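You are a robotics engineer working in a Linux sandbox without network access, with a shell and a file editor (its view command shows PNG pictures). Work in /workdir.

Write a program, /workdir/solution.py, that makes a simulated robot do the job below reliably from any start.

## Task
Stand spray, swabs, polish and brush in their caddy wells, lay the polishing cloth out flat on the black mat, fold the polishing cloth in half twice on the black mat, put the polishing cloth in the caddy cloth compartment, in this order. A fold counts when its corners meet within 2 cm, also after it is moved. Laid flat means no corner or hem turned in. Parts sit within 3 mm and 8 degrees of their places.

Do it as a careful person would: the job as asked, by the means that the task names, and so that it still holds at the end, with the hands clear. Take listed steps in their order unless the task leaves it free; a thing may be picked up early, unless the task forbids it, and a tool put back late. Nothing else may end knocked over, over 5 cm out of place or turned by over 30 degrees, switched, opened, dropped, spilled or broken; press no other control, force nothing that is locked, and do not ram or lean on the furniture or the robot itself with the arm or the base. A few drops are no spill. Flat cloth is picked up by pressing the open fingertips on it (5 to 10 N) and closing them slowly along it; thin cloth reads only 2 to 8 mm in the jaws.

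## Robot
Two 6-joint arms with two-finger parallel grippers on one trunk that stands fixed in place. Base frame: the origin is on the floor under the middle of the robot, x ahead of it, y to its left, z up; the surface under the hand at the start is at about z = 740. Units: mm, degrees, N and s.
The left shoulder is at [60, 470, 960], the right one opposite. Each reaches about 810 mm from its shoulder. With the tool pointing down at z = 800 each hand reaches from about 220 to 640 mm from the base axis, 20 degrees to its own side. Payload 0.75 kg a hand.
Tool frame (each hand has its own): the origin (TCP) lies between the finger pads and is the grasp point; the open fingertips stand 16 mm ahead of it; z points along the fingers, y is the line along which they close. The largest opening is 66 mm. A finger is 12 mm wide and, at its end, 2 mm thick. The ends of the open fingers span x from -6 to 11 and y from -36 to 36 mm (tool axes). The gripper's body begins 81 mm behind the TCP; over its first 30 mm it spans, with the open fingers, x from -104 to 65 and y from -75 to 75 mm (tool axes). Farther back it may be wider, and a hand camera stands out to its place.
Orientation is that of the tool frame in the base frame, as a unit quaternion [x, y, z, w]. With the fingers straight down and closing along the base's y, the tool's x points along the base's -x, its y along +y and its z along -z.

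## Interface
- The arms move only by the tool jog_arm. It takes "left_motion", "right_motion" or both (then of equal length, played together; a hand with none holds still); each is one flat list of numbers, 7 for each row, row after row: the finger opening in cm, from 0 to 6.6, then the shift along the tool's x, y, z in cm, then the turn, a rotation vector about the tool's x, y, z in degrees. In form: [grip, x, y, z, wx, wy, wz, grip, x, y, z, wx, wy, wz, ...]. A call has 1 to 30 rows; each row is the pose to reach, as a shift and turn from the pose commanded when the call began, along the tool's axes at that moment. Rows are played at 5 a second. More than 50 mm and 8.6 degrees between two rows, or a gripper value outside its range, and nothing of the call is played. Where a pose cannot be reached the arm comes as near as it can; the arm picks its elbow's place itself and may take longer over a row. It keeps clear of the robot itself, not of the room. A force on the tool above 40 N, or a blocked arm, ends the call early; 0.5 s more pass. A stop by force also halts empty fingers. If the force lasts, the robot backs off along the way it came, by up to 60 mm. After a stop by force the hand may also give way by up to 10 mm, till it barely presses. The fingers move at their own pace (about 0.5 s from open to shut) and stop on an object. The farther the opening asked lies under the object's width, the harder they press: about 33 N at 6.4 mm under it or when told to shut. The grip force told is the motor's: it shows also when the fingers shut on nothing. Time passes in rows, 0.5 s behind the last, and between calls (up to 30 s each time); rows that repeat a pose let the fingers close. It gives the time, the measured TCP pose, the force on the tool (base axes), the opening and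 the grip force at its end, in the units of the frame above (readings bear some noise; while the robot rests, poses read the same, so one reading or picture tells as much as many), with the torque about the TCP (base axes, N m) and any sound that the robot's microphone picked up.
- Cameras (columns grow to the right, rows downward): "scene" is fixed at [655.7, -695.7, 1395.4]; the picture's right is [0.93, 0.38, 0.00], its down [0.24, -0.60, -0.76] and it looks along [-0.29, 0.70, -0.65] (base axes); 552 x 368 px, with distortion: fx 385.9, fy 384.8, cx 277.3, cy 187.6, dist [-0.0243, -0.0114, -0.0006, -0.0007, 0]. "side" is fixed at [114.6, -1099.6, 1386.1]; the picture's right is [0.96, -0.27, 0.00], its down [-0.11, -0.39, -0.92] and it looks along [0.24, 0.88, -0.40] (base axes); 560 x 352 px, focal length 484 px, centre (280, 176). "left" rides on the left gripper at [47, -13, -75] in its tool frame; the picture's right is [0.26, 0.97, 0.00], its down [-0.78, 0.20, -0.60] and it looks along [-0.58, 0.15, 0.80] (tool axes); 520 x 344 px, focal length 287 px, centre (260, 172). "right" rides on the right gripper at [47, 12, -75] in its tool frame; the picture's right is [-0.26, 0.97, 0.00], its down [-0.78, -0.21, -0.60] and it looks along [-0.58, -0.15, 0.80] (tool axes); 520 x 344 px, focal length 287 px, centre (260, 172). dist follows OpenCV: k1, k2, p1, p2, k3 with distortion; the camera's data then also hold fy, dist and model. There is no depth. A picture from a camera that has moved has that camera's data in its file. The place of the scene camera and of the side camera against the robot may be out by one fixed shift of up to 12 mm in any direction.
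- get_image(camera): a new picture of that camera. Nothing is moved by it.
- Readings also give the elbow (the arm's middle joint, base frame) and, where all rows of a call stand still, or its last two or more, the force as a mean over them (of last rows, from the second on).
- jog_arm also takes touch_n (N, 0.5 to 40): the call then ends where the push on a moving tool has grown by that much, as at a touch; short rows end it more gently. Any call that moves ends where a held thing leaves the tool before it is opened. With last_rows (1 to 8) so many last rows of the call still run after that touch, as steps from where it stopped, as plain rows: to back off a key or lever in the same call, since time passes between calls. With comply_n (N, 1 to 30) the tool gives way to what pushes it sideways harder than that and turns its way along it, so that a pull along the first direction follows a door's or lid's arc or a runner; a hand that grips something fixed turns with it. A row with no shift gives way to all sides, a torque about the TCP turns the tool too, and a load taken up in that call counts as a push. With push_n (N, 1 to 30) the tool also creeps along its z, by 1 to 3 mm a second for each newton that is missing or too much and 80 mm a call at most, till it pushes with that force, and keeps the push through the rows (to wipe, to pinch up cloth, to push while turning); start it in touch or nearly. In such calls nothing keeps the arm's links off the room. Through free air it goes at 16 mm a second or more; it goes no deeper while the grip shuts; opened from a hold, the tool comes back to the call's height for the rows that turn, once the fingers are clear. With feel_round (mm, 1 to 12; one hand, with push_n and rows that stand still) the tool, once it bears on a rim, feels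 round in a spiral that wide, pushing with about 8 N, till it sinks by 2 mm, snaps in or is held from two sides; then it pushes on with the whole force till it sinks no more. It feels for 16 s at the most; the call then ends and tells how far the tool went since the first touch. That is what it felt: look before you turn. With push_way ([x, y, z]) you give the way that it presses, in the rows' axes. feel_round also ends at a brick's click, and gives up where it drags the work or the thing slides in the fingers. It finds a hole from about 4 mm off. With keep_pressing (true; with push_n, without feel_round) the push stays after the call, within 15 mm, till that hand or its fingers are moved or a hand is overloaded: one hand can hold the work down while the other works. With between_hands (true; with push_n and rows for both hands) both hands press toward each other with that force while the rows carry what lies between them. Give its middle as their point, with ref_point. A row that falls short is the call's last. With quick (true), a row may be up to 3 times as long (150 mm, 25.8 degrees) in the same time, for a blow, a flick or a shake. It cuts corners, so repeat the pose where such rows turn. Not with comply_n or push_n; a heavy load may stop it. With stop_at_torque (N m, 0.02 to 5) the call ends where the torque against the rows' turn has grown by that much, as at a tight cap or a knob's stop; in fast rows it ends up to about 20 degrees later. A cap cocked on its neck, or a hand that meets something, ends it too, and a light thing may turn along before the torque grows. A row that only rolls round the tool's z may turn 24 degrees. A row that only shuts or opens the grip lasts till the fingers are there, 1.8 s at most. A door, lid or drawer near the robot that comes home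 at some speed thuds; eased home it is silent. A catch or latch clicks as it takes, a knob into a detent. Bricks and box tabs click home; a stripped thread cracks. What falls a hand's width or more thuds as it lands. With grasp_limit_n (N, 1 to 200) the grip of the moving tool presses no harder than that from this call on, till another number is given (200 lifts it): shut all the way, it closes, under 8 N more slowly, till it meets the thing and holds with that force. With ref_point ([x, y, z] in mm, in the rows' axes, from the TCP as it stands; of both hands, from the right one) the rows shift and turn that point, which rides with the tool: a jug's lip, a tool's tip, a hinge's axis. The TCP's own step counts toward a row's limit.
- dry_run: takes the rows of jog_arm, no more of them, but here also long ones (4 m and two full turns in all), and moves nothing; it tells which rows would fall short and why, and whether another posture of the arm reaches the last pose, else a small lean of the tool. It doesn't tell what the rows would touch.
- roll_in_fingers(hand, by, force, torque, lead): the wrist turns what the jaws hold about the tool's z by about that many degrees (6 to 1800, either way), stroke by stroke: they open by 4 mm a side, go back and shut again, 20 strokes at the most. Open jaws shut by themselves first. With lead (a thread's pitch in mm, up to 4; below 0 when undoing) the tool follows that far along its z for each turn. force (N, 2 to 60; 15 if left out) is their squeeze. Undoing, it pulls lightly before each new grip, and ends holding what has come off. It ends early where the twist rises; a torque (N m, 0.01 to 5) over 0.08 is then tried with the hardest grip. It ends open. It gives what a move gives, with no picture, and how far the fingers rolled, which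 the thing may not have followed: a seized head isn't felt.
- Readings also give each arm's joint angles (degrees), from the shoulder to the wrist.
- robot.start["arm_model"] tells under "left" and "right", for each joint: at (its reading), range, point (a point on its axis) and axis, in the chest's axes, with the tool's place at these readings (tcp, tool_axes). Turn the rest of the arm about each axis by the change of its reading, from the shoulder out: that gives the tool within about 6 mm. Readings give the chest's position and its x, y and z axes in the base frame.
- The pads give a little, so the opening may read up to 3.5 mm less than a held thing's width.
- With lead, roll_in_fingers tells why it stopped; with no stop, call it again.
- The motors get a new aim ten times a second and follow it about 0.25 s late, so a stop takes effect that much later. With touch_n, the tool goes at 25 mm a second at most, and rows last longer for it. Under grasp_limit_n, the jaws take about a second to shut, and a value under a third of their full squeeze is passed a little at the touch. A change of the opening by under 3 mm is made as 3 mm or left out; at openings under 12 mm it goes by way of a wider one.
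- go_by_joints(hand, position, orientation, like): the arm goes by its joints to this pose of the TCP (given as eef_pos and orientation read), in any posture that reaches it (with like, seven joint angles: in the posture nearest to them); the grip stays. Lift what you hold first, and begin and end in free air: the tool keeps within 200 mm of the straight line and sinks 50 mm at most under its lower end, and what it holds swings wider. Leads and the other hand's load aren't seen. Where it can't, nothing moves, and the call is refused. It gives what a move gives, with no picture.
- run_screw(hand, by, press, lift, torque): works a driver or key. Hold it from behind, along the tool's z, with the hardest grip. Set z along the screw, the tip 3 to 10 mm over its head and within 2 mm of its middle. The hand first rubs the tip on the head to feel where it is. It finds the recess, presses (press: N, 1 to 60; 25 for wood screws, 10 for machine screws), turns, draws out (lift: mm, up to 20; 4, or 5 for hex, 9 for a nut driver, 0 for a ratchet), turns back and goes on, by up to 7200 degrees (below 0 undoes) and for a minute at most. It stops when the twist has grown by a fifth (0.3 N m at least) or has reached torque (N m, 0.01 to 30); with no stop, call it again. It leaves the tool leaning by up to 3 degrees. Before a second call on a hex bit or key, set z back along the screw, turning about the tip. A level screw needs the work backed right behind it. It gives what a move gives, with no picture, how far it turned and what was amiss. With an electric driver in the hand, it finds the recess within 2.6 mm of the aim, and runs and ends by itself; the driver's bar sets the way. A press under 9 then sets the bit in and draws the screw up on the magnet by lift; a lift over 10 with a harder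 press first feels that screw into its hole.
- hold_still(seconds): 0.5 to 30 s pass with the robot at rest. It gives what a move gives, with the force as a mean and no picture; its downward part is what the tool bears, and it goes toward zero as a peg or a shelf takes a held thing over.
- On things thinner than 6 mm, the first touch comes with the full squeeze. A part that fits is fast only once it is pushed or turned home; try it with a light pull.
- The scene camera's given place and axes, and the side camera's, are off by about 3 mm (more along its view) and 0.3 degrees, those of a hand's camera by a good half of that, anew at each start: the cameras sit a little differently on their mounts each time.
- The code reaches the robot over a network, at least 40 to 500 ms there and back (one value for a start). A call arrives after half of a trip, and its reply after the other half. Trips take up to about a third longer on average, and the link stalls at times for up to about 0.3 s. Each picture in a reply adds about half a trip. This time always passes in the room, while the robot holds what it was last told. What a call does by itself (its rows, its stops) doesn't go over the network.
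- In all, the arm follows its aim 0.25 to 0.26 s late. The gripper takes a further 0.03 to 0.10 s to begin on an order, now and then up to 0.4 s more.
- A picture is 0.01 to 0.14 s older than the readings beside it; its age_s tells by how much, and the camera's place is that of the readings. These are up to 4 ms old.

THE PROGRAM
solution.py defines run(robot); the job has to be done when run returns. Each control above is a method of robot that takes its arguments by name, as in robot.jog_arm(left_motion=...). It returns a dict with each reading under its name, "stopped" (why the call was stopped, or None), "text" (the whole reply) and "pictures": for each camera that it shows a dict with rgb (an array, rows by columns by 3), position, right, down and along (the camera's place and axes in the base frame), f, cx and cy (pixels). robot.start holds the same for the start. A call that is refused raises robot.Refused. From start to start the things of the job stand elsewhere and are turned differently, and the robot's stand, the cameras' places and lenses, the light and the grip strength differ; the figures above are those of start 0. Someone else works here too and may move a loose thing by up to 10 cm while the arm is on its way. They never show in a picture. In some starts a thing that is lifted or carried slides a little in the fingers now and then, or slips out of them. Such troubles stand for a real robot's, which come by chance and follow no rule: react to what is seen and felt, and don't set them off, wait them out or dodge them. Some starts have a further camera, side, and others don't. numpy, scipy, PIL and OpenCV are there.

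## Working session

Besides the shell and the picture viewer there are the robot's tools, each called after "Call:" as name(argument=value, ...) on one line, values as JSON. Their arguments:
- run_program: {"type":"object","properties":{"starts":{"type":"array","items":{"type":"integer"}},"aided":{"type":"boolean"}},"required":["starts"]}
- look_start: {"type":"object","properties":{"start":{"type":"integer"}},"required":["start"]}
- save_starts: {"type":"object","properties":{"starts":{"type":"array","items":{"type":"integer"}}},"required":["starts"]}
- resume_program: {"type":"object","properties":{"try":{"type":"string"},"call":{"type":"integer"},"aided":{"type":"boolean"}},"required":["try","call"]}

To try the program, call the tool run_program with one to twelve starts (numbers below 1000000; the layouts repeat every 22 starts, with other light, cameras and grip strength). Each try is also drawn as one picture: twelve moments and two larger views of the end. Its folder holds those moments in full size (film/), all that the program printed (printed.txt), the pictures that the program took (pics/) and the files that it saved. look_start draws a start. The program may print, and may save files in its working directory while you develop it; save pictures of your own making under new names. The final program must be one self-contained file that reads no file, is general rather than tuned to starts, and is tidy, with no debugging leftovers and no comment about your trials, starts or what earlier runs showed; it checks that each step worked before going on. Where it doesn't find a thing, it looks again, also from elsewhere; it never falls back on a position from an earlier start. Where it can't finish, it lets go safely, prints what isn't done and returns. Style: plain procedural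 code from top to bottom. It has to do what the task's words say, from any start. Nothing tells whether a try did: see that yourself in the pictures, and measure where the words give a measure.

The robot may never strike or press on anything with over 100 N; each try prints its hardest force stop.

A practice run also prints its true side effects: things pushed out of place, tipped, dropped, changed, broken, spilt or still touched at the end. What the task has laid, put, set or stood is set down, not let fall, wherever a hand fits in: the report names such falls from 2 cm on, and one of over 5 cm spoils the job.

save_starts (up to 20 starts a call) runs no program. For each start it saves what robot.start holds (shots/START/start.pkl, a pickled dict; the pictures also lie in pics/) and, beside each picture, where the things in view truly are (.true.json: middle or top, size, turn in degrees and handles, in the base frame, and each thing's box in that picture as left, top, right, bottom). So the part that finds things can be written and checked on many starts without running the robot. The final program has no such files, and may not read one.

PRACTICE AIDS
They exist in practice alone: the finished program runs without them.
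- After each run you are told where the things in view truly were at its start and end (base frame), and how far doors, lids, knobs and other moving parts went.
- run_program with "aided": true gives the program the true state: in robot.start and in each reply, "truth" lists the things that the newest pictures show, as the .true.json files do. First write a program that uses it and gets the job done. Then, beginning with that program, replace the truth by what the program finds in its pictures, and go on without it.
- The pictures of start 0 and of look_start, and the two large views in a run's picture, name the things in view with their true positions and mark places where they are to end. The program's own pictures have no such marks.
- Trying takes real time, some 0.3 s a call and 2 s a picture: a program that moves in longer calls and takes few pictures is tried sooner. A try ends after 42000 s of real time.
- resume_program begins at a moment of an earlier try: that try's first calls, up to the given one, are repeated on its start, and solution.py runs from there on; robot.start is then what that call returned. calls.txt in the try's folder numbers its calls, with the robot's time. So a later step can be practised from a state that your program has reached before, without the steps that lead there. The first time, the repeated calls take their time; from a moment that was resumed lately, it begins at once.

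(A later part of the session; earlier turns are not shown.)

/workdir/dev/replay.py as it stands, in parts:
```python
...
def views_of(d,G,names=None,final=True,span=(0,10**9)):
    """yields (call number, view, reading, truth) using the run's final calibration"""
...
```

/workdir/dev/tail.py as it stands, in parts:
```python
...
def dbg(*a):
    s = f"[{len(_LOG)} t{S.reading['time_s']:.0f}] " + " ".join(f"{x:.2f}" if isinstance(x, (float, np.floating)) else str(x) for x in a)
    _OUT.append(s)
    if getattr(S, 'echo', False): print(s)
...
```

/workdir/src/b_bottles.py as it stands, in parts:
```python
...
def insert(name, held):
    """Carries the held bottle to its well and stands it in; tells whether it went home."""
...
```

View /workdir/view/a.png

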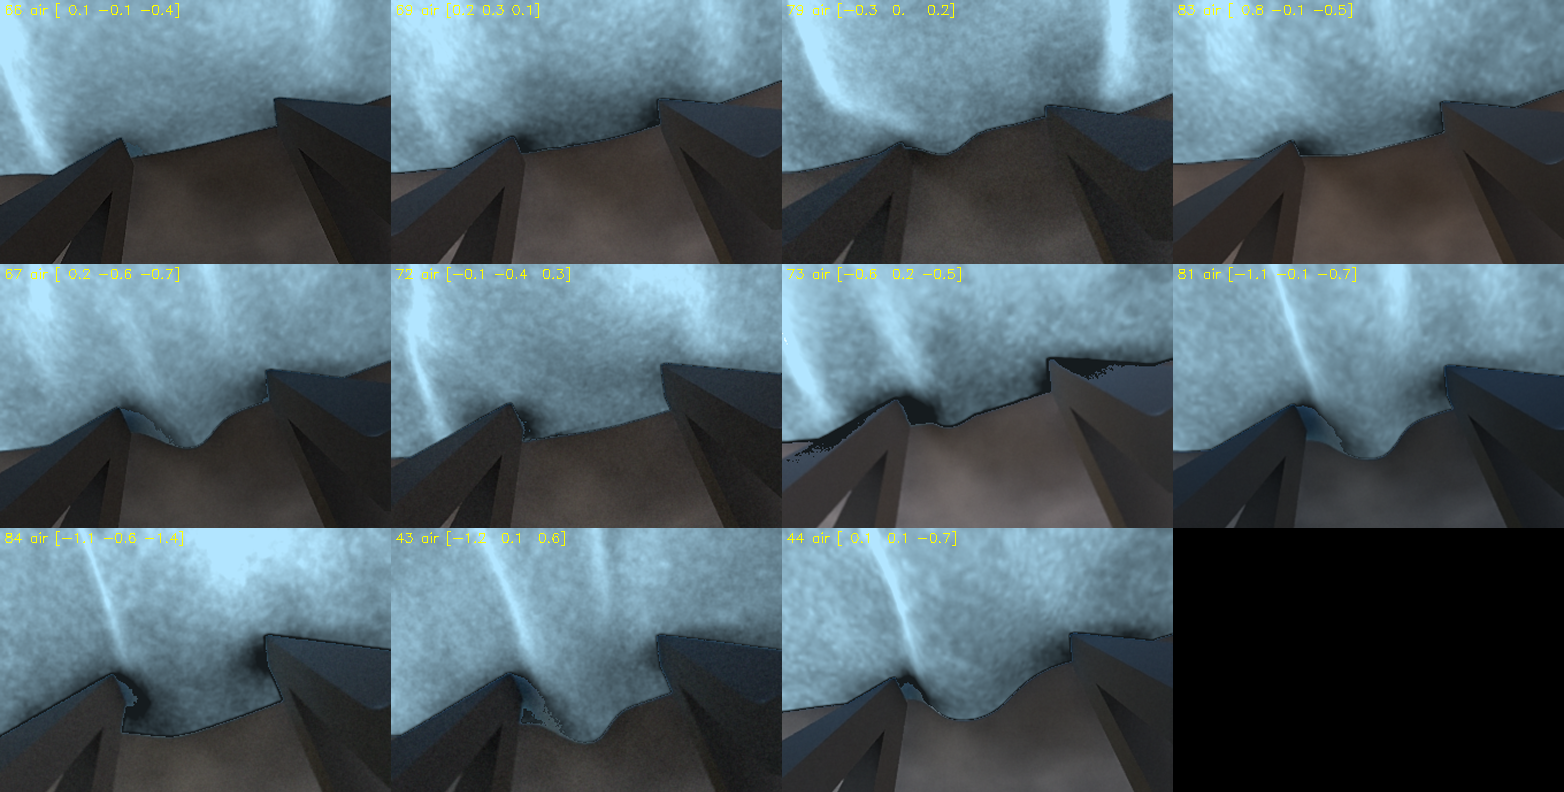

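```bash
cd /workdir; cat dev/e15.py | cut -c1-220; for d in runs/034_start*; do echo == $d; grep -E "variant|TRY|shut|half" $d/dbg.txt | sed -E 's/^\[[0-9]+ t[0-9]+\] //' | awk '/variant/{print;next} /TRY/{f=1} f' | head -5 | cut -c1-130; done
```

```text
STARTS=[55+22*k for k in range(12)]
def variant(k):
    V.update(steps=11,more=1.5,kind=['press','press60','air','scoop'][k%4],lift=[[45,30,30,0],[30,15,45,0],[60,45,20,0]][k//4][k%4],hs=[42,34,50][k//4],inner=[30,20][k%2])
    V['stop']=lambda h,c,b: h[-1:]==['fold2'] and not (c.share<0.29 and b.dents.max()<20) or h.count('miss')>2 or h[-1:]==['miss'] and not (0.44<c.share<0.56 and b.depth<158 and 280<b.width<318)
    dbg('variant',{k:V[k] for k in ('kind','lift','hs','inner')})
LAYS={'base':(80,0,((190,150,.7),(145,115,.7),(90,68,.7),(35,25,.5),(0,18,.5))),
 'low':(80,0,((195,160,0),(170,120,.3),(75,25,.6),(50,8,.8),(25,6,.8),(0,6,.8))),
 'lowvert':(80,0,((195,160,0),(170,120,0),(75,25,0),(50,8,0),(25,6,0),(0,6,0))),
 'tipdrag':(80,0,((195,160,0),(185,112,0),(100,105,0),(20,25,.5),(0,12,.5))),
 'steep':(80,0,((110,160,0),(105,130,0),(80,95,0),(10,22,.5),(0,12,.5))),
 'fast':(240,0,((195,160,0),(0,12,.6))),
 'wide':(80,5,((190,150,.7),(145,115,.7),(90,68,.7),(35,25,.5),(0,18,.5))),
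 'middrag':(80,0,((195,160,0),(180,120,.4),(130,60,.8),(60,50,.8),(25,15,.8),(0,8,.8))),
 'back':(80,0,((195,160,0),(145,125,-.4),(35,25,-.4),(20,12,.2),(0,8,.8))),
 'lean':(80,4,((195,160,0),(170,120,.3),(75,25,.6),(50,8,.85),(25,6,.85),(0,6,.85))),
 'roll':(80,0,((190,150,1.1),(145,115,1.1),(90,68,1.1),(40,25,.95),(15,12,.85),(0,9,.85)))}
def scoop(goal,inward):
    way=at(direction(inward),0); p,axes=goal
    turned=tipped(axes,inward,0.1); goal=(p+TIP*(axes-turned)[:,2]+2*UP,turned)
    touch_down({'right':(goal[0]-7*way,turned)},4.0); slide({'right':goal},{'right':way})
    work_fingers(['right'],0.0,4.0,way)
    return goal[0]+17*way,turned
def fold_second(cloth,box,attempt):
    near_right,far_right,far_left,near_left=box.corners
    kind=V['kind'] if not attempt else 'plain'
    spine=(near_left+near_right)/2; hem=(far_left+far_right)/2-1.0*unit(far_right-far_left)
    way=np.pi+0.03
    end=on_mat(max(150,400-on_mat(0,0)[0]),np.clip(-45-frame("mat")[1],-60,80))
    out=unit(hem-spine)
    if kind=='scoop':
        across=heading(-out); turn=wrap(way-np.pi/2-across)
        places={'left':spine+HEM*out,'right':hem-30*out}; span=norm(places['left']-places['right'])
        es={h:end+SIGN[h]*span/2*direction(way-np.pi/2) for h in HANDS}
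        grips=best_grips({h:grip_options(h,places[h],np.array([0,np.pi])+across+(h=='right')*np.pi/2,turn,es[h]) for h in HANDS},20.0)
        ends=grips and {h:(es[h],y+turn,l*(h=='left')) for h,(_,y,l) in grips.items()}
    else: grips,ends=line_grips([spine,hem],(HEM,11.0),end,way-np.pi/2)
    dbg('grips',grips and {h:np.degrees(g[1:]) for h,g in grips.items()})
    if not grips: return None
    if kind=='plain':
        if not pinch(cloth,grips,60.0,170,5.0,6.0,doubled=['right']): return 'miss'
    else:
        opens={'press':(36.,37.),'press60':(60.,37.),'air':(60.,45.),'scoop':(36.,34.)}[kind]
        goals=hover(cloth,grips,opens[0],170)
        if not goals: return 'miss'
        set_grip('right',opens[1],2)
        left={'left':goals['left']}
        touch_down(left,6.0)
        if kind=='scoop': goals['right']=scoop((goals['right'][0]+17*at(out,0),goals['right'][1]),heading(-out))
        work_fingers(left,0.0,6.0)
        if kind!='scoop':
            rise({'left':(goals['left'][0]+(V['lift']**2/300+3)*at(out,0),goals['left'][1])},V['lift'])
            dbg('TRY tent',grip_width('left'),snap('right') and '',mism())
            right={'right':goals['right']}
            if kind=='air':
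                right={'right':(goals['right'][0]-2*UP,goals['right'][1])}; lower(right); settle(right,1.0); dbg('TRY air',pose('right')[0]-right['right'][0],snap('right') and '')
                work_fingers(right,0.0,0)
            else:
                touch_down(right,4.0); dbg('TRY pressed',mism()); work_fingers(right,0.0,4.0)
        dbg('shut',[grip_width(h) for h in HANDS],snap('right') and '',mism())
        if not (0.7<grip_width('left')<6 and (0.7 if kind=='scoop' else 2.9)<grip_width('right')<6):
            touch_down(left,4.0); press('right',4.0); work_fingers(HANDS,62.0,5.0); rise(goals,28)
            return 'miss'
        rise(goals,max(V['lift'],28))
    dbg("half",[grip_width(h) for h in HANDS],mism())
    above=shifted(ends,185*direction(way))
    carry([(grips,80,0),(grips,160,0)],way,90)
    carry([(between(grips,above,s),160,0) for s in (.25,.5,.75,1)],way,90)
    for name,(speed,wide,path) in LAYS.items():
        es={h:(xy+SIGN[h]*wide*direction(way-np.pi/2),y,l-0.35*(name=='lean' and h=='right' and kind!='scoop')) for h,(xy,y,l) in ends.items()}
        carry([(shifted(es,150*direction(way)),160,0),(shifted(es,path[0][0]*direction(way)),160,0)],way,120)
        S.reading=S.robot.hold_still(seconds=1)
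        if name in('base','wide','roll'): dbg('hang',[grip_width(h) for h in HANDS],mism(way))
        for d,h,r in path: carry([(shifted(es,d*direction(way)),h,r)],way,speed)
        dbg('LAY',name,[(round(float(np.arcsin(pose(h)[1][:2,2]@direction(way))),2),int((pose(h)[0]+TIP*pose(h)[1][:,2])[2]-TABLE)) for h in HANDS],mism(way))
    dbg('lay',[0],snap('right') and '',mism(way))
    let_go(ends,way,roll=0.85)
    S.held=[g[0] for g in ends.values()]
    return 'fold2'
def stow(cloth,box):
    closed,_,loose,_=box.corners
    towards,final=heading(closed-loose),frame("caddy")[2]+np.pi/4
    inner,force,height=V['inner'],4.0,V['hs']
    opening,inward=inner+10.0,-direction(towards)
    xy=closed+(inner-opening/2)*inward; start=closed+inner*inward
    end=from_frame(frame("caddy"),COMPARTMENT+[78,84]-0.5*inner)
    routes=[]
    for x,y in product(range(-150,-20,10),range(-160,-20,20)):
        via=from_frame(frame("caddy"),(x,y))
        points=np.r_[np.linspace(start,via,9),np.linspace(via,end,9)[1:]]
        headings=trail(points,towards)
        routes.append((300*abs(headings[-1]-final)+norm(via-start)+norm(end-via),points,headings))
    _,points,headings=min(routes,key=lambda r:r[0])
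    dbg("route",to_frame(frame("caddy"),points[[0,8,16]]).ravel(),np.degrees(headings[[0,8,16]]-final))
    grips=best_grips({"left":grip_options("left",xy,[towards-np.pi/2],final-towards,end)})
    if grips and pinch(cloth,grips,opening,100,force,9,at(inward,0)):
        _,yaw,lean=grips["left"]
        ends={"left":(end,yaw+final-towards,0.0)}
        st=[({"left":(point,yaw+now-towards,lean*max(1-k/6,0))},height,0.4*ramp(k,8,13)) for k,(point,now) in enumerate(zip(points,headings))]
        dbg('STOW',0,grip_width('left'),mism(box.yaw))
        for a,b in ((0,4),(4,7),(7,10),(10,13),(13,17)):
            carry(st[a:b],final,60); dbg('STOW',b,grip_width('left'),mism(box.yaw+headings[b-1]-towards))
        let_go(ends,final,16,0.4); dbg('STOW',99,0,mism(box.yaw+headings[-1]-towards))
    return bool(grips)
def run(robot):
    begin(robot); variant(STARTS.index(START))
    park(*HANDS); find_mat(); find_caddy(); snap('scene')
    near={n:truth(TRUE[n]) and (np.abs(to_frame(frame('mat'),truth(TRUE[n])['centre']))<MAT_HALF+45).all() for n in BOTTLES}
    for n in BOTTLES:
        if near[n]: stand_bottle(n)
    fold_and_stow_cloth()
== runs/034_start121
variant {'kind': 'scoop', 'lift': 0, 'hs': 42, 'inner': 20}
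== runs/034_start143
variant {'kind': 'press', 'lift': 30, 'hs': 34, 'inner': 30}
TRY tent 2.60  D7,4,289,293,287,296 top41
TRY pressed D7,3,288,293,287,295 top41
shut [2.6, 3.4]  D6,5,260,267,261,265 top41
half [2.6, 3.4] D7,4,257,263,257,262 top73
== runs/034_start165
variant {'kind': 'press60', 'lift': 15, 'hs': 34, 'inner': 20}
TRY tent 3.10  D5,5,285,287,282,289 top31
TRY pressed D5,4,284,287,282,288 top31
shut [3.1, 3.4]  D23,4,247,263,246,264 top31
half [3.1, 3.4] D25,4,236,251,234,253 top58
== runs/034_start187
variant {'kind': 'air', 'lift': 45, 'hs': 34, 'inner': 30}
TRY tent 3.40  D8,6,282,285,281,287 top61
TRY air [-2.4 -0.   6.9] 
shut [3.4, 2.0]  D8,22,261,279,275,265 top61
shut [2.8, 3.9]
== runs/034_start209
variant {'kind': 'scoop', 'lift': 0, 'hs': 34, 'inner': 20}
== runs/034_start231
variant {'kind': 'press', 'lift': 60, 'hs': 50, 'inner': 30}
TRY tent 3.80  D8,5,283,284,279,288 top72
TRY pressed D8,5,283,284,279,288 top72
shut [3.8, 31.9]  D8,5,283,284,279,288 top72
== runs/034_start253
variant {'kind': 'press60', 'lift': 45, 'hs': 50, 'inner': 20}
TRY tent 3.40  D4,5,275,276,273,278 top61
TRY pressed D4,6,274,275,273,277 top61
shut [3.4, 33.0]  D4,4,269,272,268,272 top61
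shut [3.9, 3.9]
== runs/034_start275
variant {'kind': 'air', 'lift': 20, 'hs': 50, 'inner': 30}
TRY tent 3.10  D3,5,284,286,284,286 top38
TRY air [0.1 0.5 0.2] 
shut [3.1, 4.2]  D3,6,246,249,246,248 top38
half [3.1, 4.2] D3,5,231,235,232,233 top62
== runs/034_start297
variant {'kind': 'scoop', 'lift': 0, 'hs': 50, 'inner': 20}
== runs/034_start55
variant {'kind': 'press', 'lift': 45, 'hs': 42, 'inner': 30}
TRY tent 3.20  D4,5,289,292,288,292 top52
TRY pressed D4,5,289,292,289,293 top52
shut [3.2, 6.2]  D4,5,267,270,267,271 top52
shut [3.5, 4.5]
== runs/034_start77
variant {'kind': 'press60', 'lift': 30, 'hs': 42, 'inner': 20}
TRY tent 3.50  D7,5,281,283,277,287 top48
TRY pressed D6,5,279,282,277,284 top48
shut [3.5, 9.3]  D7,4,254,258,252,260 top48
shut [3.2, 3.8]
== runs/034_start99
variant {'kind': 'air', 'lift': 30, 'hs': 42, 'inner': 30}
TRY tent 4.30  D7,5,285,286,282,289 top45
TRY air [ 0.1  0.3 -0.1] 
shut [4.3, 3.7]  D4,4,246,246,245,246 top44
half [4.3, 3.7] D3,3,235,235,235,234 top72
```

```bash
cd /workdir && X='half lay' python dev/sum.py runs/032_start* | sed -E 's/ top[0-9]+//g; s/ o[01]\.[0-9]+//; s/\) \|/)/; s/ S[0-9,]+ d[0-9,]+ h[0-9]+//' | awk '/==/{n=0;f=0;print;next} /fold1/{f=1} f&&n<2{print;n++}' | cut -c1-230 | head -40
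```

```text
== 032_start23 {depth=30,tip=0.1,force=3,roll2=0.4,from=-10} real 924 
 371 fold1 s0.54 303x163 D24,20,294,295,292,299 (-146,-14,2)(149,-8,2)(146,12,3)(-150,10,3)
== 032_start25 {depth=30,tip=0.06,force=6,roll2=0,from=-10} real 1529 
 387 fold1 s0.52 307x161 D25,10,296,297,291,302 (-145,-16,3)(151,9,1)(146,0,2)(-152,8,3) shut [7.8,1.9] [7,6]; lay (-4,-16,53)(-37,-46,1)(-18,9,1)(47,41,7);
 451 fold2 s0.29 176x186 D96,61,48,72,31,117 (-28,-2,20)(-24,-47,1)(-8,13,1)(60,35,8)
== 032_start26 {depth=30,tip=0.16,force=3,roll2=-0.4,from=8} real 1258 
 344 fold1 s0.54 304x160 D22,16,296,297,297,297 (-148,-13,3)(149,-7,1)(148,10,5)(-149,10,3) shut [8.1,7.3] [5,-2]; lay (5,11,43)(-26,-45,6)(-29,42,1)(61,57,11);
 406 fold2 s0.31 170x205 D121,87,60,94,37,134 (-37,-14,8)(-1,-63,6)(-25,21,2)(62,56,11)
== 032_start28 {depth=30,tip=0.06,force=6,roll2=0.4,from=8} real 1230 
 302 fold1 s0.53 307x159 D22,20,298,296,292,303 (-146,-13,3)(152,-8,1)(145,11,4)(-151,9,2) shut [3.2,1.8] [6,16]; lay (-6,-5,47)(-30,-18,8)(-14,-2,1)(-1,19,45);
 366 fold2 s0.27 145x178 D29,23,26,32,17,47 (6,0,18)(-7,-21,9)(6,-4,1)(-4,26,8)
== 032_start29 {depth=30,tip=0.16,force=3,roll2=0,from=-10} real 1221 
 339 fold1 s0.51 305x154 D19,20,294,294,296,294 (-148,-11,3)(147,-9,1)(148,11,4)(-147,9,3) shut [2.5,4.3] [5,9]; lay (-10,-25,40)(-34,-44,6)(-25,-29,1)(-11,-8,42);
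 403 fold2 s0.29 170x167 D31,18,31,17,33,31 (-21,3,9)(3,-17,6)(11,-1,1)(8,14,10)
== 032_start30 {depth=30,tip=0.1,force=6,roll2=-0.4,from=-10} real 958 
 340 fold1 s0.53 303x162 D26,17,296,296,293,300 (-147,-13,3)(150,-8,1)(147,9,4)(-150,13,3)
== 032_start32 {depth=30,tip=0.16,force=3,roll2=0.4,from=8} real 1372 
 477 fold1 s0.53 303x161 D24,19,294,293,290,298 (-145,-12,1)(149,-10,1)(145,9,3)(-149,12,3) shut [4.7,3.1] [5,11]; lay (45,91,8)(-18,57,1)(-22,-45,2)(3,27,38);
 539 fold2 s0.28 147x209 D87,101,73,78,153,25 (39,65,9)(-19,20,1)(-5,-81,2)(-14,-4,10)
== 032_start33 {depth=30,tip=0.1,force=6,roll2=0,from=8} real 1377 
 298 fold1 s0.52 305x158 D25,18,294,296,291,300 (-145,-12,1)(149,-9,1)(146,9,3)(-151,12,3) shut [7.1,1.9] [5,10]; lay (-12,12,48)(-20,-56,4)(-34,46,1)(44,42,14);
 361 fold2 s0.30 172x195 D86,103,65,80,41,110 (-25,6,12)(-25,-59,4)(-11,43,1)(61,9,12)
== 032_start35 {depth=30,tip=0.06,force=3,roll2=-0.4,from=-10} real 1365 
 297 fold1 s0.52 304x159 D23,18,296,295,291,301 (-146,-13,3)(151,-7,1)(145,10,4)(-150,10,2) shut [3.1,2.3] [3,7]; lay (-1,-5,39)(-32,-54,8)(-28,36,2)(42,51,20);
 360 fold2 s0.31 166x200 D115,90,72,69,51,125 (-44,-14,15)(9,-64,8)(-13,23,1)(49,55,12) stopped in row 2 (left hand): the force on t;
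== 032_start37 {depth=18,tip=0.12,force=6,roll2=0.4,from=-10} real 2034 <run_path>.Unfinished: the cloth is not folded and stowed
 329 fold1 s0.53 304x161 D25,17,293,293,289,299 (-144,-15,4)(149,-5,1)(144,11,4)(-149,10,3) shut [0.0,7.0] [7,8];
 372 miss s0.53 304x162 D29,17,284,289,280,295 | shut [4.1,3.0]; lay [3.7,2.2] D23,189,209,297,296,207 (-40,113,7)(99,-45,2)(-28,-182,33)(-31,115,29);
== 032_start39 {depth=42,tip=0.08,force=3,roll2=0,from=8} real 1395 
 384 fold1 s0.54 303x161 D23,23,296,294,294,299 (-147,-13,2)(150,-10,2)(146,13,3)(-149,10,3) shut [9.0,5.1] [6,13]; lay (27,-46,42)(-18,-57,3)(4,-55,1)(14,-16,53);
 448 fold2 s0.29 158x171 D39,23,25,45,15,43 (9,-5,15)(-12,-13,3)(11,-11,1)(-8,30,6)
== 032_start40 {depth=42,tip=0.08,force=6,roll2=-0.4,from=8} real 1074 
 386 fold1 s0.52 309x162 D27,16,296,293,284,305 (-143,-12,1)(153,1,1)(141,-3,11)(-152,14,4)
```

```bash
cd /workdir && cat dev/replay.py | cut -c1-200; cat > dev/insets.py <<'E'
import sys,re,glob,cv2,numpy as np
sys.path.insert(0,'/workdir/dev'); from replay import *
G={'dbg':lambda *a:0}; exec(open('/workdir/src/a_core.py').read()+open('/workdir/src/c_see.py').read(),G)
for d in sys.argv[1:]:
    T=open(d+'/dbg.txt').read()
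    for k,m in enumerate(re.finditer(r'tent \S+ +D([\d,]+).*\n(?:.*REPLY.*\n)*\[(\d+) t\d+\] (?:TRY )?air (\[.*\]).*\n(?:.*REPLY.*\n)*.*shut (\[.*\]) +D([\d,]+)',T)):
        call=int(m[2]); vs=list(views_of(d,G,('right',),span=(call-2,call))); _,v,r,_=vs[-1]
        p,ax=G['pose']('right'); tip=p+16*ax[:,2]; x=G['unit'](ax[:2,0]); y=G['unit'](ax[:2,1]); out=[]
        for s in (-40,-17,-8,0,8,17,40):
            ts=np.arange(25,-45,-0.5); c=G['cloth_layers']([v],tip[:2]+s*y+ts[:,None]*x,742.5)[0]
            i=np.flatnonzero(c>0.5); out.append('%3d'%round(-ts[i[-1]]) if len(i) and i[-1]+1<len(c) and np.isfinite(c[i[-1]+1]) else '  ?')
        print(d[5:],k,' '.join(out),'h%.1f'%(tip[2]-740),m[4],m[1].rsplit(',',2)[0],'->',m[5].rsplit(',',2)[0])
E
python dev/insets.py runs/034_start{99,187,275} runs/035_start* runs/036_start* 2>&1 | sort -k2,2 -s | head -60
```

```text
"""exec-able helpers: load a run's log and replay a program against it"""
import pickle,glob,cv2,numpy as np,sys
class EndOfLog(BaseException): pass
def load(d):
    start,log,state=pickle.load(open(d+'/log.pkl','rb'))
    files=[f for f in sorted(glob.glob(d+'/pics/*.png'),key=lambda f:int(f.split('/')[-1].split('_')[0])) if not f.split('/')[-1].startswith('000')]
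    n=sum(len(r['pictures']) for _,_,r in log); files=files[len(files)-n:]; k=0
    for name,kw,r in log:
        for c,p in r['pictures'].items():
            assert files[k].endswith(c+'.png'),(files[k],c); p['file']=files[k]; k+=1
    return start,log,state
def rgb(p):
    if 'rgb' not in p: p=dict(p,rgb=cv2.imread(p['file'])[...,::-1].copy())
    return p
class Replay:
    class Refused(Exception): pass
    def __init__(s,d,stop=None): s.start,s.log,s.state=load(d); s.i=0; s.stop=stop or len(s.log)
    def __getattr__(s,name):
        def call(**kw):
            if s.i>=s.stop: raise EndOfLog
            n,k,r=s.log[s.i]
            if n!=name or k.get('camera')!=kw.get('camera'): print('diverged at',s.i,n,name); raise EndOfLog
            s.i+=1; return dict(r,pictures={c:rgb(p) for c,p in r['pictures'].items()})
        return call
def views_of(d,G,names=None,final=True,span=(0,10**9)):
    """yields (call number, view, reading, truth) using the run's final calibration"""
    start,log,state=load(d); S=G['S']; G['begin'](G['SimpleNamespace'](start=start))
    S.caddy_known=True
    for k in ('x','covariance','calibrated','balance'):
        if k in state: setattr(S,k,state[k])
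    for i,(n,kw,r) in enumerate(log):
        if 'left_eef_pos' in r: S.reading=r
        for c,p in r['pictures'].items():
            if (names is None or c in names) and span[0]<=i+1<=span[1]: yield i+1,G['make_view'](c,rgb(p)),S.reading,{t['name']:t for t in r.get('truth',[])}
034_start99 0   ?   ?   ?   ?   ?   ?   ? h269.2 [4.3, 3.7] 7,5,285,286 -> 4,4,246,246
034_start187 0   ?   ?   ?   ?   ?   ?   ? h273.7 [3.4, 2.0] 8,6,282,285 -> 8,22,261,279
034_start275 0   ?   ?   ?   ?   ?   ?   ? h271.3 [3.1, 4.2] 3,5,284,286 -> 3,6,246,249
035_start27 0   ?   ?   ?   ?   ?   ?   ? h282.8 [3.3, 3.6] 3,6,283,286 -> 12,11,247,264
035_start36 0   ?   ?   ?   ?   ?   ?   ? h272.6 [3.6, 7.0] 4,9,286,289 -> 4,8,254,258
035_start41 0   ?   ?   ?   ?   ?   ?   ? h279.5 [3.2, 8.8] 4,6,291,286 -> 3,9,263,255
035_start42 0   ?   ?   ?   ?   ?   ?   ? h276.6 [2.4, 8.8] 9,24,287,289 -> 11,16,256,263
035_start43 0   ?   ?   ?   ?   ?   ?   ? h274.3 [3.4, 3.4] 5,3,282,283 -> 4,4,241,243
035_start44 0   ?   ?   ?   ?   ?   ?   ? h282.6 [4.0, 4.0] 3,4,283,284 -> 2,5,247,248
035_start48 0   ?   ?   ?   ?   ?   ?   ? h273.3 [3.0, 9.0] 2,6,288,290 -> 1,5,253,255
035_start52 0   ?   ?   ?   ?   ?   ?   ? h276.2 [3.4, 4.1] 1,2,283,283 -> 2,3,245,248
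035_start60 0   ?   ?   ?   ?   ?   ?   ? h284.1 [3.2, 3.8] 3,5,285,286 -> 3,5,248,248
036_start66 0   ?   ?   ?   ?   ?   ?   ? h270.8 [4.1, 2.6] 4,3,288,289 -> 8,12,271,286
036_start67 0   ?   ?   ?   ?   ?   ?   ? h270.6 [3.6, 10.5] 7,5,284,285 -> 8,4,253,258
036_start69 0   ?   ?   ?   ?   ?   ?   ? h279.5 [3.6, 2.3] 3,3,291,294 -> 12,16,263,286
036_start72 0   ?   ?   ?   ?   ?   ?   ? h270.2 [3.2, 7.6] 6,6,286,287 -> 9,6,264,270
036_start73 0   ?   ?   ?   ?   ?   ?   ? h272.0 [2.9, 8.4] 9,3,286,290 -> 13,3,259,268
036_start76 0   ?   ?   ?   ?   ?   ?   ? h274.1 [3.2, 8.0] 5,4,288,290 -> 8,4,258,264
036_start79 0   ?   ?   ?   ?   ?   ?   ? h276.4 [4.2, 1.9] 2,10,282,282 -> 14,28,241,270
036_start81 0   ?   ?   ?   ?   ?   ?   ? h271.4 [3.5, 9.0] 6,5,280,283 -> 8,5,252,258
036_start83 0   ?   ?   ?   ?   ?   ?   ? h270.8 [3.5, 2.8] 2,13,289,288 -> 2,14,270,271
036_start84 0   ?   ?   ?   ?   ?   ?   ? h271.5 [4.3, 4.2] 5,6,285,286 -> 2,5,249,247
036_start85 0   ?   ?   ?   ?   ?   ?   ? h271.0 [3.9, 9.7] 16,3,280,274 -> 16,4,256,248
036_start86 0   ?   ?   ?   ?   ?   ?   ? h271.8 [3.0, 2.9] 36,13,285,277 -> 37,17,269,247
035_start36 1   ?   ?   ?   ?   ?   ?   ? h272.6 [3.2, 3.4] 4,9,278,284 -> 9,18,235,256
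035_start41 1   ?   ?   ?   ?   ?   ?   ? h279.5 [3.6, 4.2] 9,13,279,276 -> 7,27,261,244
035_start42 1   ?   ?   ?   ?   ?   ?   ? h276.6 [2.8, 3.6] 6,16,281,284 -> 10,11,245,261
035_start48 1   ?   ?   ?   ?   ?   ?   ? h273.3 [3.2, 4.4] 2,6,281,284 -> 2,5,245,247
036_start66 1   ?   ?   ?   ?   ?   ?   ? h270.8 [3.2, 4.2] 2,10,281,290 -> 2,25,248,269
036_start67 1   ?   ?   ?   ?   ?   ?   ? h270.6 [4.1, 4.4] 5,5,280,284 -> 7,4,248,254
036_start69 1   ?   ?   ?   ?   ?   ?   ? h279.5 [3.2, 7.2] 4,14,272,287 -> 10,23,239,268
036_start72 1   ?   ?   ?   ?   ?   ?   ? h270.2 [2.9, 4.3] 5,5,272,275 -> 10,6,235,245
036_start73 1   ?   ?   ?   ?   ?   ?   ? h272.0 [2.6, 7.8] 8,3,281,286 -> 12,3,259,268
036_start76 1   ?   ?   ?   ?   ?   ?   ? h274.1 [3.2, 3.6] 5,4,281,284 -> 8,5,244,252
036_start79 1   ?   ?   ?   ?   ?   ?   ? h276.4 [3.0, 3.2] 6,22,272,290 -> 15,41,219,268
036_start81 1   ?   ?   ?   ?   ?   ?   ? h271.4 [3.1, 7.4] 5,6,278,281 -> 5,6,250,254
036_start83 1   ?   ?   ?   ?   ?   ?   ? h270.8 [3.2, 4.0] 3,12,281,283 -> 3,28,244,261
036_start85 1   ?   ?   ?   ?   ?   ?   ? h271.0 [3.9, 3.6] 16,2,281,274 -> 18,3,256,246
036_start69 2   ?   ?   ?   ?   ?   ?   ? h279.5 [2.5, 7.5] 2,23,267,286 -> 2,30,227,255
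036_start73 2   ?   ?   ?   ?   ?   ?   ? h272.0 [2.6, 3.8] 9,3,276,284 -> 9,3,245,252
036_start81 2   ?   ?   ?   ?   ?   ?   ? h271.4 [3.1, 4.3] 2,5,278,279 -> 2,5,246,248
036_start69 3   ?   ?   ?   ?   ?   ?   ? h279.5 [2.6, 3.6] 2,29,257,283 -> 2,29,220,246
```

```bash
cd /workdir && sed -i "s/        p,ax=G\['pose'\]('right');/        G['S'].reading=r; p,ax=G['pose']('right');/" dev/insets.py && sed -i "s/    for k,m in enumerate(\(.*\)):$/    for k,m in list(enumerate(\1))[:1]:/" dev/insets.py && python dev/insets.py runs/034_start{99,187,275} runs/035_start* runs/036_start* 2>&1 | head -30
```

```text
034_start99 0   ?   4   4   2   2   2   ? h3.7 [4.3, 3.7] 7,5,285,286 -> 4,4,246,246
034_start187 0   ?  10   6   6   8   7   ? h11.1 [3.4, 2.0] 8,6,282,285 -> 8,22,261,279
034_start275 0   ?  12  17  16  10   8   ? h4.6 [3.1, 4.2] 3,5,284,286 -> 3,6,246,249
035_start27 0   ?   4  12  15   8   4   ? h5.5 [3.3, 3.6] 3,6,283,286 -> 12,11,247,264
035_start36 0   ?  -2   0   0   0  -2   ? h2.1 [3.6, 7.0] 4,9,286,289 -> 4,8,254,258
035_start41 0   ?  11  13  15  16  15   ? h3.9 [3.2, 8.8] 4,6,291,286 -> 3,9,263,255
035_start42 0   ?   0   2   2   2   2   ? h3.3 [2.4, 8.8] 9,24,287,289 -> 11,16,256,263
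035_start43 0   ?  17  24  20  14  13   ? h5.1 [3.4, 3.4] 5,3,282,283 -> 4,4,241,243
035_start44 0   ?   2  14  13   8   2   ? h4.1 [4.0, 4.0] 3,4,283,284 -> 2,5,247,248
035_start48 0   ?  10  12  10   8   6   ? h3.4 [3.0, 9.0] 2,6,288,290 -> 1,5,253,255
035_start52 0   ?   8  16  18  14   8   ? h5.4 [3.4, 4.1] 1,2,283,283 -> 2,3,245,248
035_start60 0   ?   2  10   8   6   4   ? h3.9 [3.2, 3.8] 3,5,285,286 -> 3,5,248,248
036_start66 0   ?   0   2   2   2   2   ? h4.0 [4.1, 2.6] 4,3,288,289 -> 8,12,271,286
036_start67 0   ?   4  11  11   5   2   ? h4.0 [3.6, 10.5] 7,5,284,285 -> 8,4,253,258
036_start69 0   ?   0   0   1   1   0   ? h3.9 [3.6, 2.3] 3,3,291,294 -> 12,16,263,286
036_start72 0   ?   6   8   8   8   8   ? h4.3 [3.2, 7.6] 6,6,286,287 -> 9,6,264,270
036_start73 0   ?   2   6   4   4   3   ? h4.6 [2.9, 8.4] 9,3,286,290 -> 13,3,259,268
036_start76 0   ?   7   9  10   9   8   ? h5.1 [3.2, 8.0] 5,4,288,290 -> 8,4,258,264
036_start79 0   ?  -3   0  -4  -4  -4   ? h3.6 [4.2, 1.9] 2,10,282,282 -> 14,28,241,270
036_start81 0   ?   6  16  18  10   7   ? h4.8 [3.5, 9.0] 6,5,280,283 -> 8,5,252,258
036_start83 0   ?  -2   0   0   0   0   ? h3.3 [3.5, 2.8] 2,13,289,288 -> 2,14,270,271
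036_start84 0   ?  16  17  16  15  14   ? h3.3 [4.3, 4.2] 5,6,285,286 -> 2,5,249,247
036_start85 0   ?   6  17  19  16   9   ? h4.6 [3.9, 9.7] 16,3,280,274 -> 16,4,256,248
036_start86 0   ?   1   2   4   4   5   ? h4.0 [3.0, 2.9] 36,13,285,277 -> 37,17,269,247
```

```bash
cd /workdir && N=1 python dev/near.py view/a.png 6 190,60,330,300 1.8 right runs/036_start67:'shut \[3.6, 10' runs/036_start81:'shut \[3.5, 9' runs/036_start72:'shut \[3.2, 7' runs/036_start73:'shut \[2.9, 8' runs/035_start41:'shut \[3.2, 8' runs/035_start48:'shut \[3.0, 9' runs/036_start84:'shut \[4.3, 4' runs/035_start43:'shut \[3.4, 3.4' runs/035_start44:'shut \[4.0, 4.0' runs/035_start27:'shut \[3.3, 3.6' runs/036_start67:'shut \[4.1, 4.4' runs/036_start66:'shut \[4.1, 2.6'
```

```text
(no output)
```

View /workdir/view/a.png

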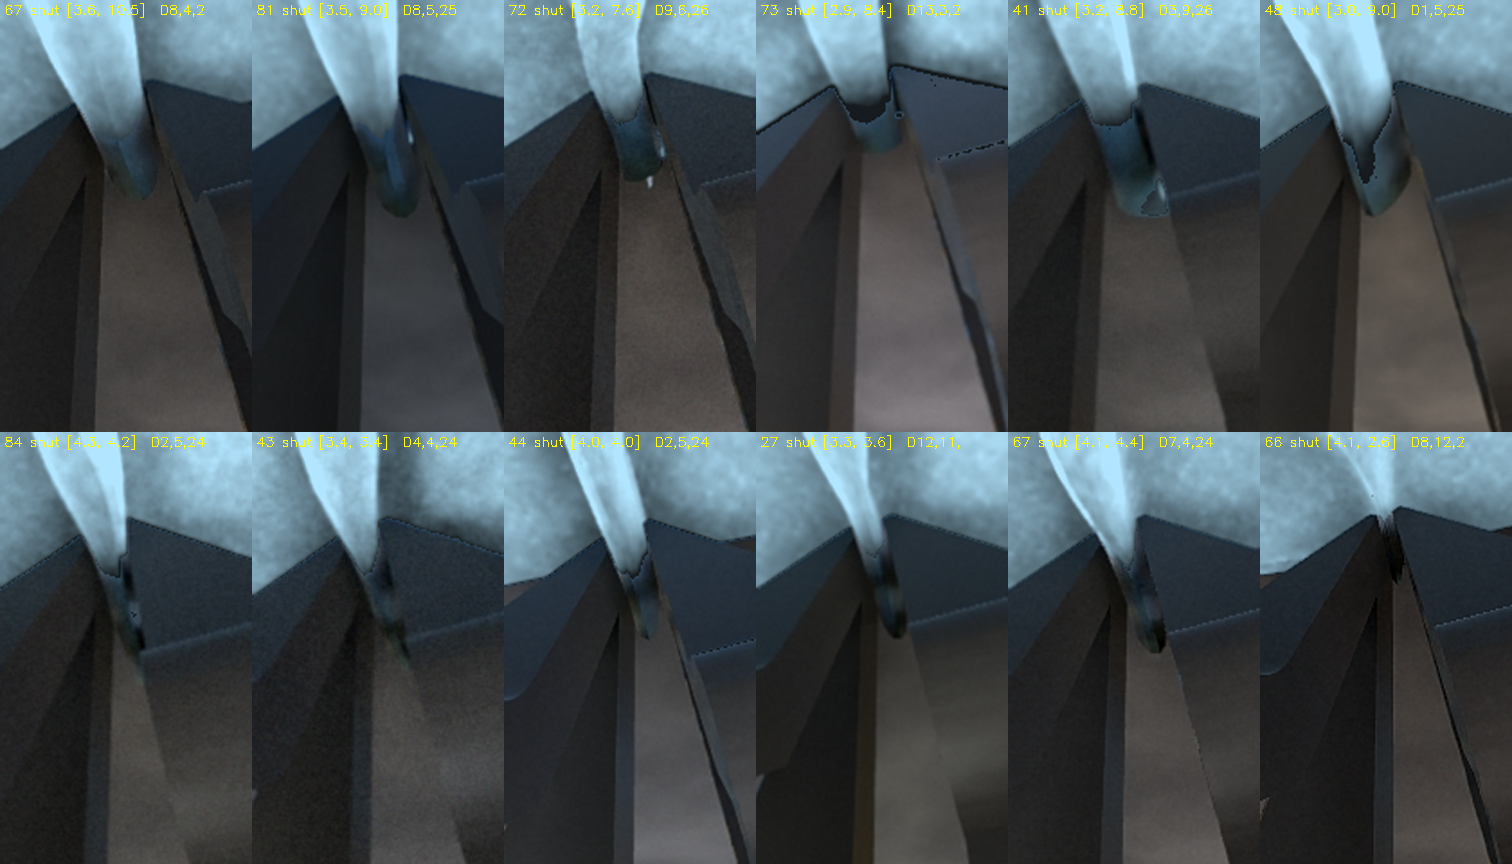

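```bash
cd /workdir; N=1 python dev/near.py view/a.png 3 0,0,520,250 0.8 right runs/036_start66:'TRY tent' runs/036_start72:'TRY tent' runs/036_start84:'TRY tent'; N=1 python dev/near.py view/b.png 3 170,110,378,240 2 scene runs/036_start66:'TRY tent' runs/036_start72:'TRY tent' runs/036_start84:'TRY tent'; python -c "
import cv2,numpy as np; cv2.imwrite('view/a.png',np.vstack([cv2.imread('view/a.png'),cv2.imread('view/b.png')]))"
```

```text
(no output)
```

View /workdir/view/a.png

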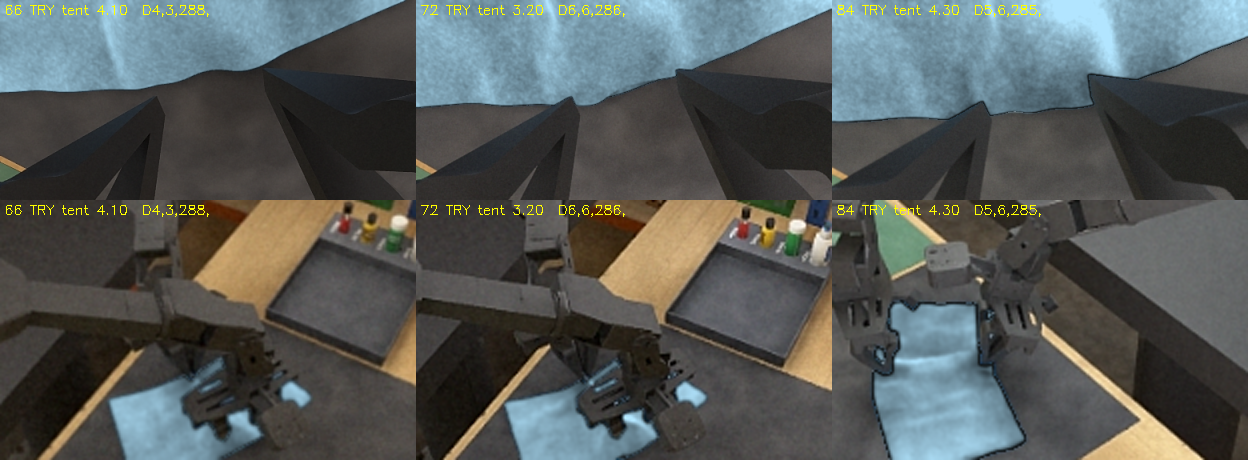

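```bash
cd /workdir && python dev/sum.py runs/036_start* | sed -E 's/ o[01]\.[0-9]+//; s/\|.*//; s/ s[01]\.[0-9]+ [0-9]+x[0-9]+//' | awk '/==/{f=1;n=0;print $2;next} /fold1/{f=0} f&&n++>1{print}' | cut -c1-90; grep -h -E "\] (half|shifts|sight_shift)" runs/036_start66/dbg.txt | sed -n 16,21p | cut -c1-120
```

```text
036_start66
 294 spread S273,288,279,294 d13,7,4,8 h4 D278,272,288,294,409,392 top12 
 333 draw S285,285,288,295 d12,3,3,6 h5 D287,284,285,295,413,401 top10 
 374 iron S287,295,293,293 d6,2,1,3 h5 D294,285,295,294,405,421 top11 
036_start67
 295 spread S271,291,280,295 d14,8,3,12 h3 D278,269,291,293,408,393 top18 
 333 draw S291,284,291,295 d8,3,3,4 h6 D289,289,284,295,417,402 top13 
 373 iron S292,295,293,294 d3,0,2,1 h4 D292,289,296,292,406,421 top10 
036_start69
 301 spread S269,288,286,295 d8,6,3,7 h2 D284,267,288,297,409,395 top14 
 330 draw S288,286,291,295 d9,4,2,5 h4 D290,286,286,296,415,404 top8 
 361 iron S288,295,292,291 d3,2,1,0 h4 D293,287,296,292,404,422 top8 
 404 iron S294,295,296,299 d3,1,2,2 h3 D296,294,296,299,418,420 top6 
036_start72
 298 spread S281,293,275,296 d11,6,4,9 h4 D274,279,292,295,413,392 top19 
 337 draw S289,282,290,296 d11,3,2,5 h6 D290,286,281,296,412,403 top11 
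 375 draw S289,288,290,295 d10,3,4,4 h4 D288,286,287,295,412,406 top10 
 416 iron S291,295,290,292 d3,0,1,1 h5 D291,286,294,291,401,421 top8 
036_start73
 305 spread S274,288,261,297 d9,5,4,2 h8 D258,270,290,296,409,379 top23 
 344 draw S290,284,292,298 d9,5,3,3 h7 D291,289,287,296,415,407 top9 
 384 iron S290,293,289,291 d3,1,1,2 h5 D290,287,294,292,400,422 top8 
036_start76
 302 spread S277,288,280,294 d8,7,2,10 h4 D277,278,288,295,413,392 top12 
 341 draw S290,284,289,294 d7,6,2,8 h4 D287,289,287,295,417,402 top10 
 382 iron S288,294,293,290 d3,4,0,3 h8 D291,290,295,292,405,422 top8 
036_start79
 302 spread S276,288,285,298 d10,9,5,6 h2 D284,273,287,296,410,396 top12 
 340 draw S290,284,294,295 d10,4,3,4 h4 D292,289,282,296,415,403 top10 
 379 draw S288,289,292,297 d9,4,3,4 h4 D291,287,289,296,415,406 top8 
 410 iron S290,296,294,292 d3,4,1,1 h3 D292,288,295,293,405,421 top7 
036_start81
 317 spread S281,287,285,294 d5,8,3,0 h18 D284,279,288,293,413,395 top19 
 356 draw S290,279,293,296 d9,5,1,4 h6 D291,287,281,298,415,403 top11 
 397 iron S291,294,295,293 d5,2,2,1 h3 D294,287,296,294,406,421 top7 
036_start83
 305 spread S277,285,282,294 d12,5,4,5 h5 D280,275,284,295,411,391 top13 
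 334 draw S288,285,293,293 d11,2,3,5 h4 D292,287,283,294,416,402 top9 
 365 iron S289,295,294,290 d4,2,1,0 h3 D293,288,294,292,405,420 top7 
036_start84
 307 spread S270,288,287,294 d15,6,4,6 h6 D286,266,288,294,404,397 top18 
 346 draw S284,281,290,295 d11,4,4,5 h8 D292,284,282,296,415,400 top13 
 387 iron S288,296,294,291 d6,2,2,1 h5 D293,287,296,294,405,422 top10 
036_start85
 308 spread S273,290,252,295 d7,6,3,1 h15 D232,271,288,289,411,352 top23 
 346 draw S289,289,264,293 d7,4,3,28 h2 D264,287,289,285,417,378 top21 
 402 turn S238,295,243,291 d4,10,23,4 h4 D231,212,291,288,367,361 top25 
 463 spread S270,296,275,295 d4,6,2,12 h7 D267,273,296,291,405,392 top18 
 501 draw S288,287,291,296 d5,5,1,9 h7 D284,290,295,280,410,401 top15 
036_start86
 303 spread S273,289,244,295 d4,5,5,4 h13 D220,272,289,292,412,345 top20 
 342 draw S293,283,257,295 d10,4,4,29 h5 D242,290,286,281,417,357 top15 
 388 turn S266,290,271,292 d4,3,1,4 h5 D243,243,292,281,386,366 top20 
 439 spread S284,293,276,291 d3,6,10,10 h5 D260,287,295,285,413,382 top26 
 477 draw S290,290,286,297 d4,5,6,5 h4 D270,291,297,281,417,386 top26 
[420 t526] sight_shift right 669 284 284
[420 t526] shifts {'left': array([0.2, 0.6]), 'right': array([-1. , -1.2])}
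[469 t596] sight_shift left 645 222 222
[470 t596] sight_shift right 667 288 288
[470 t596] shifts {'left': array([ 2.4, -1. ]), 'right': array([-0.1, -0.3])}
[504 t636] half [3.2, 4.2]  D2,24,236,255,255,236 top67
```

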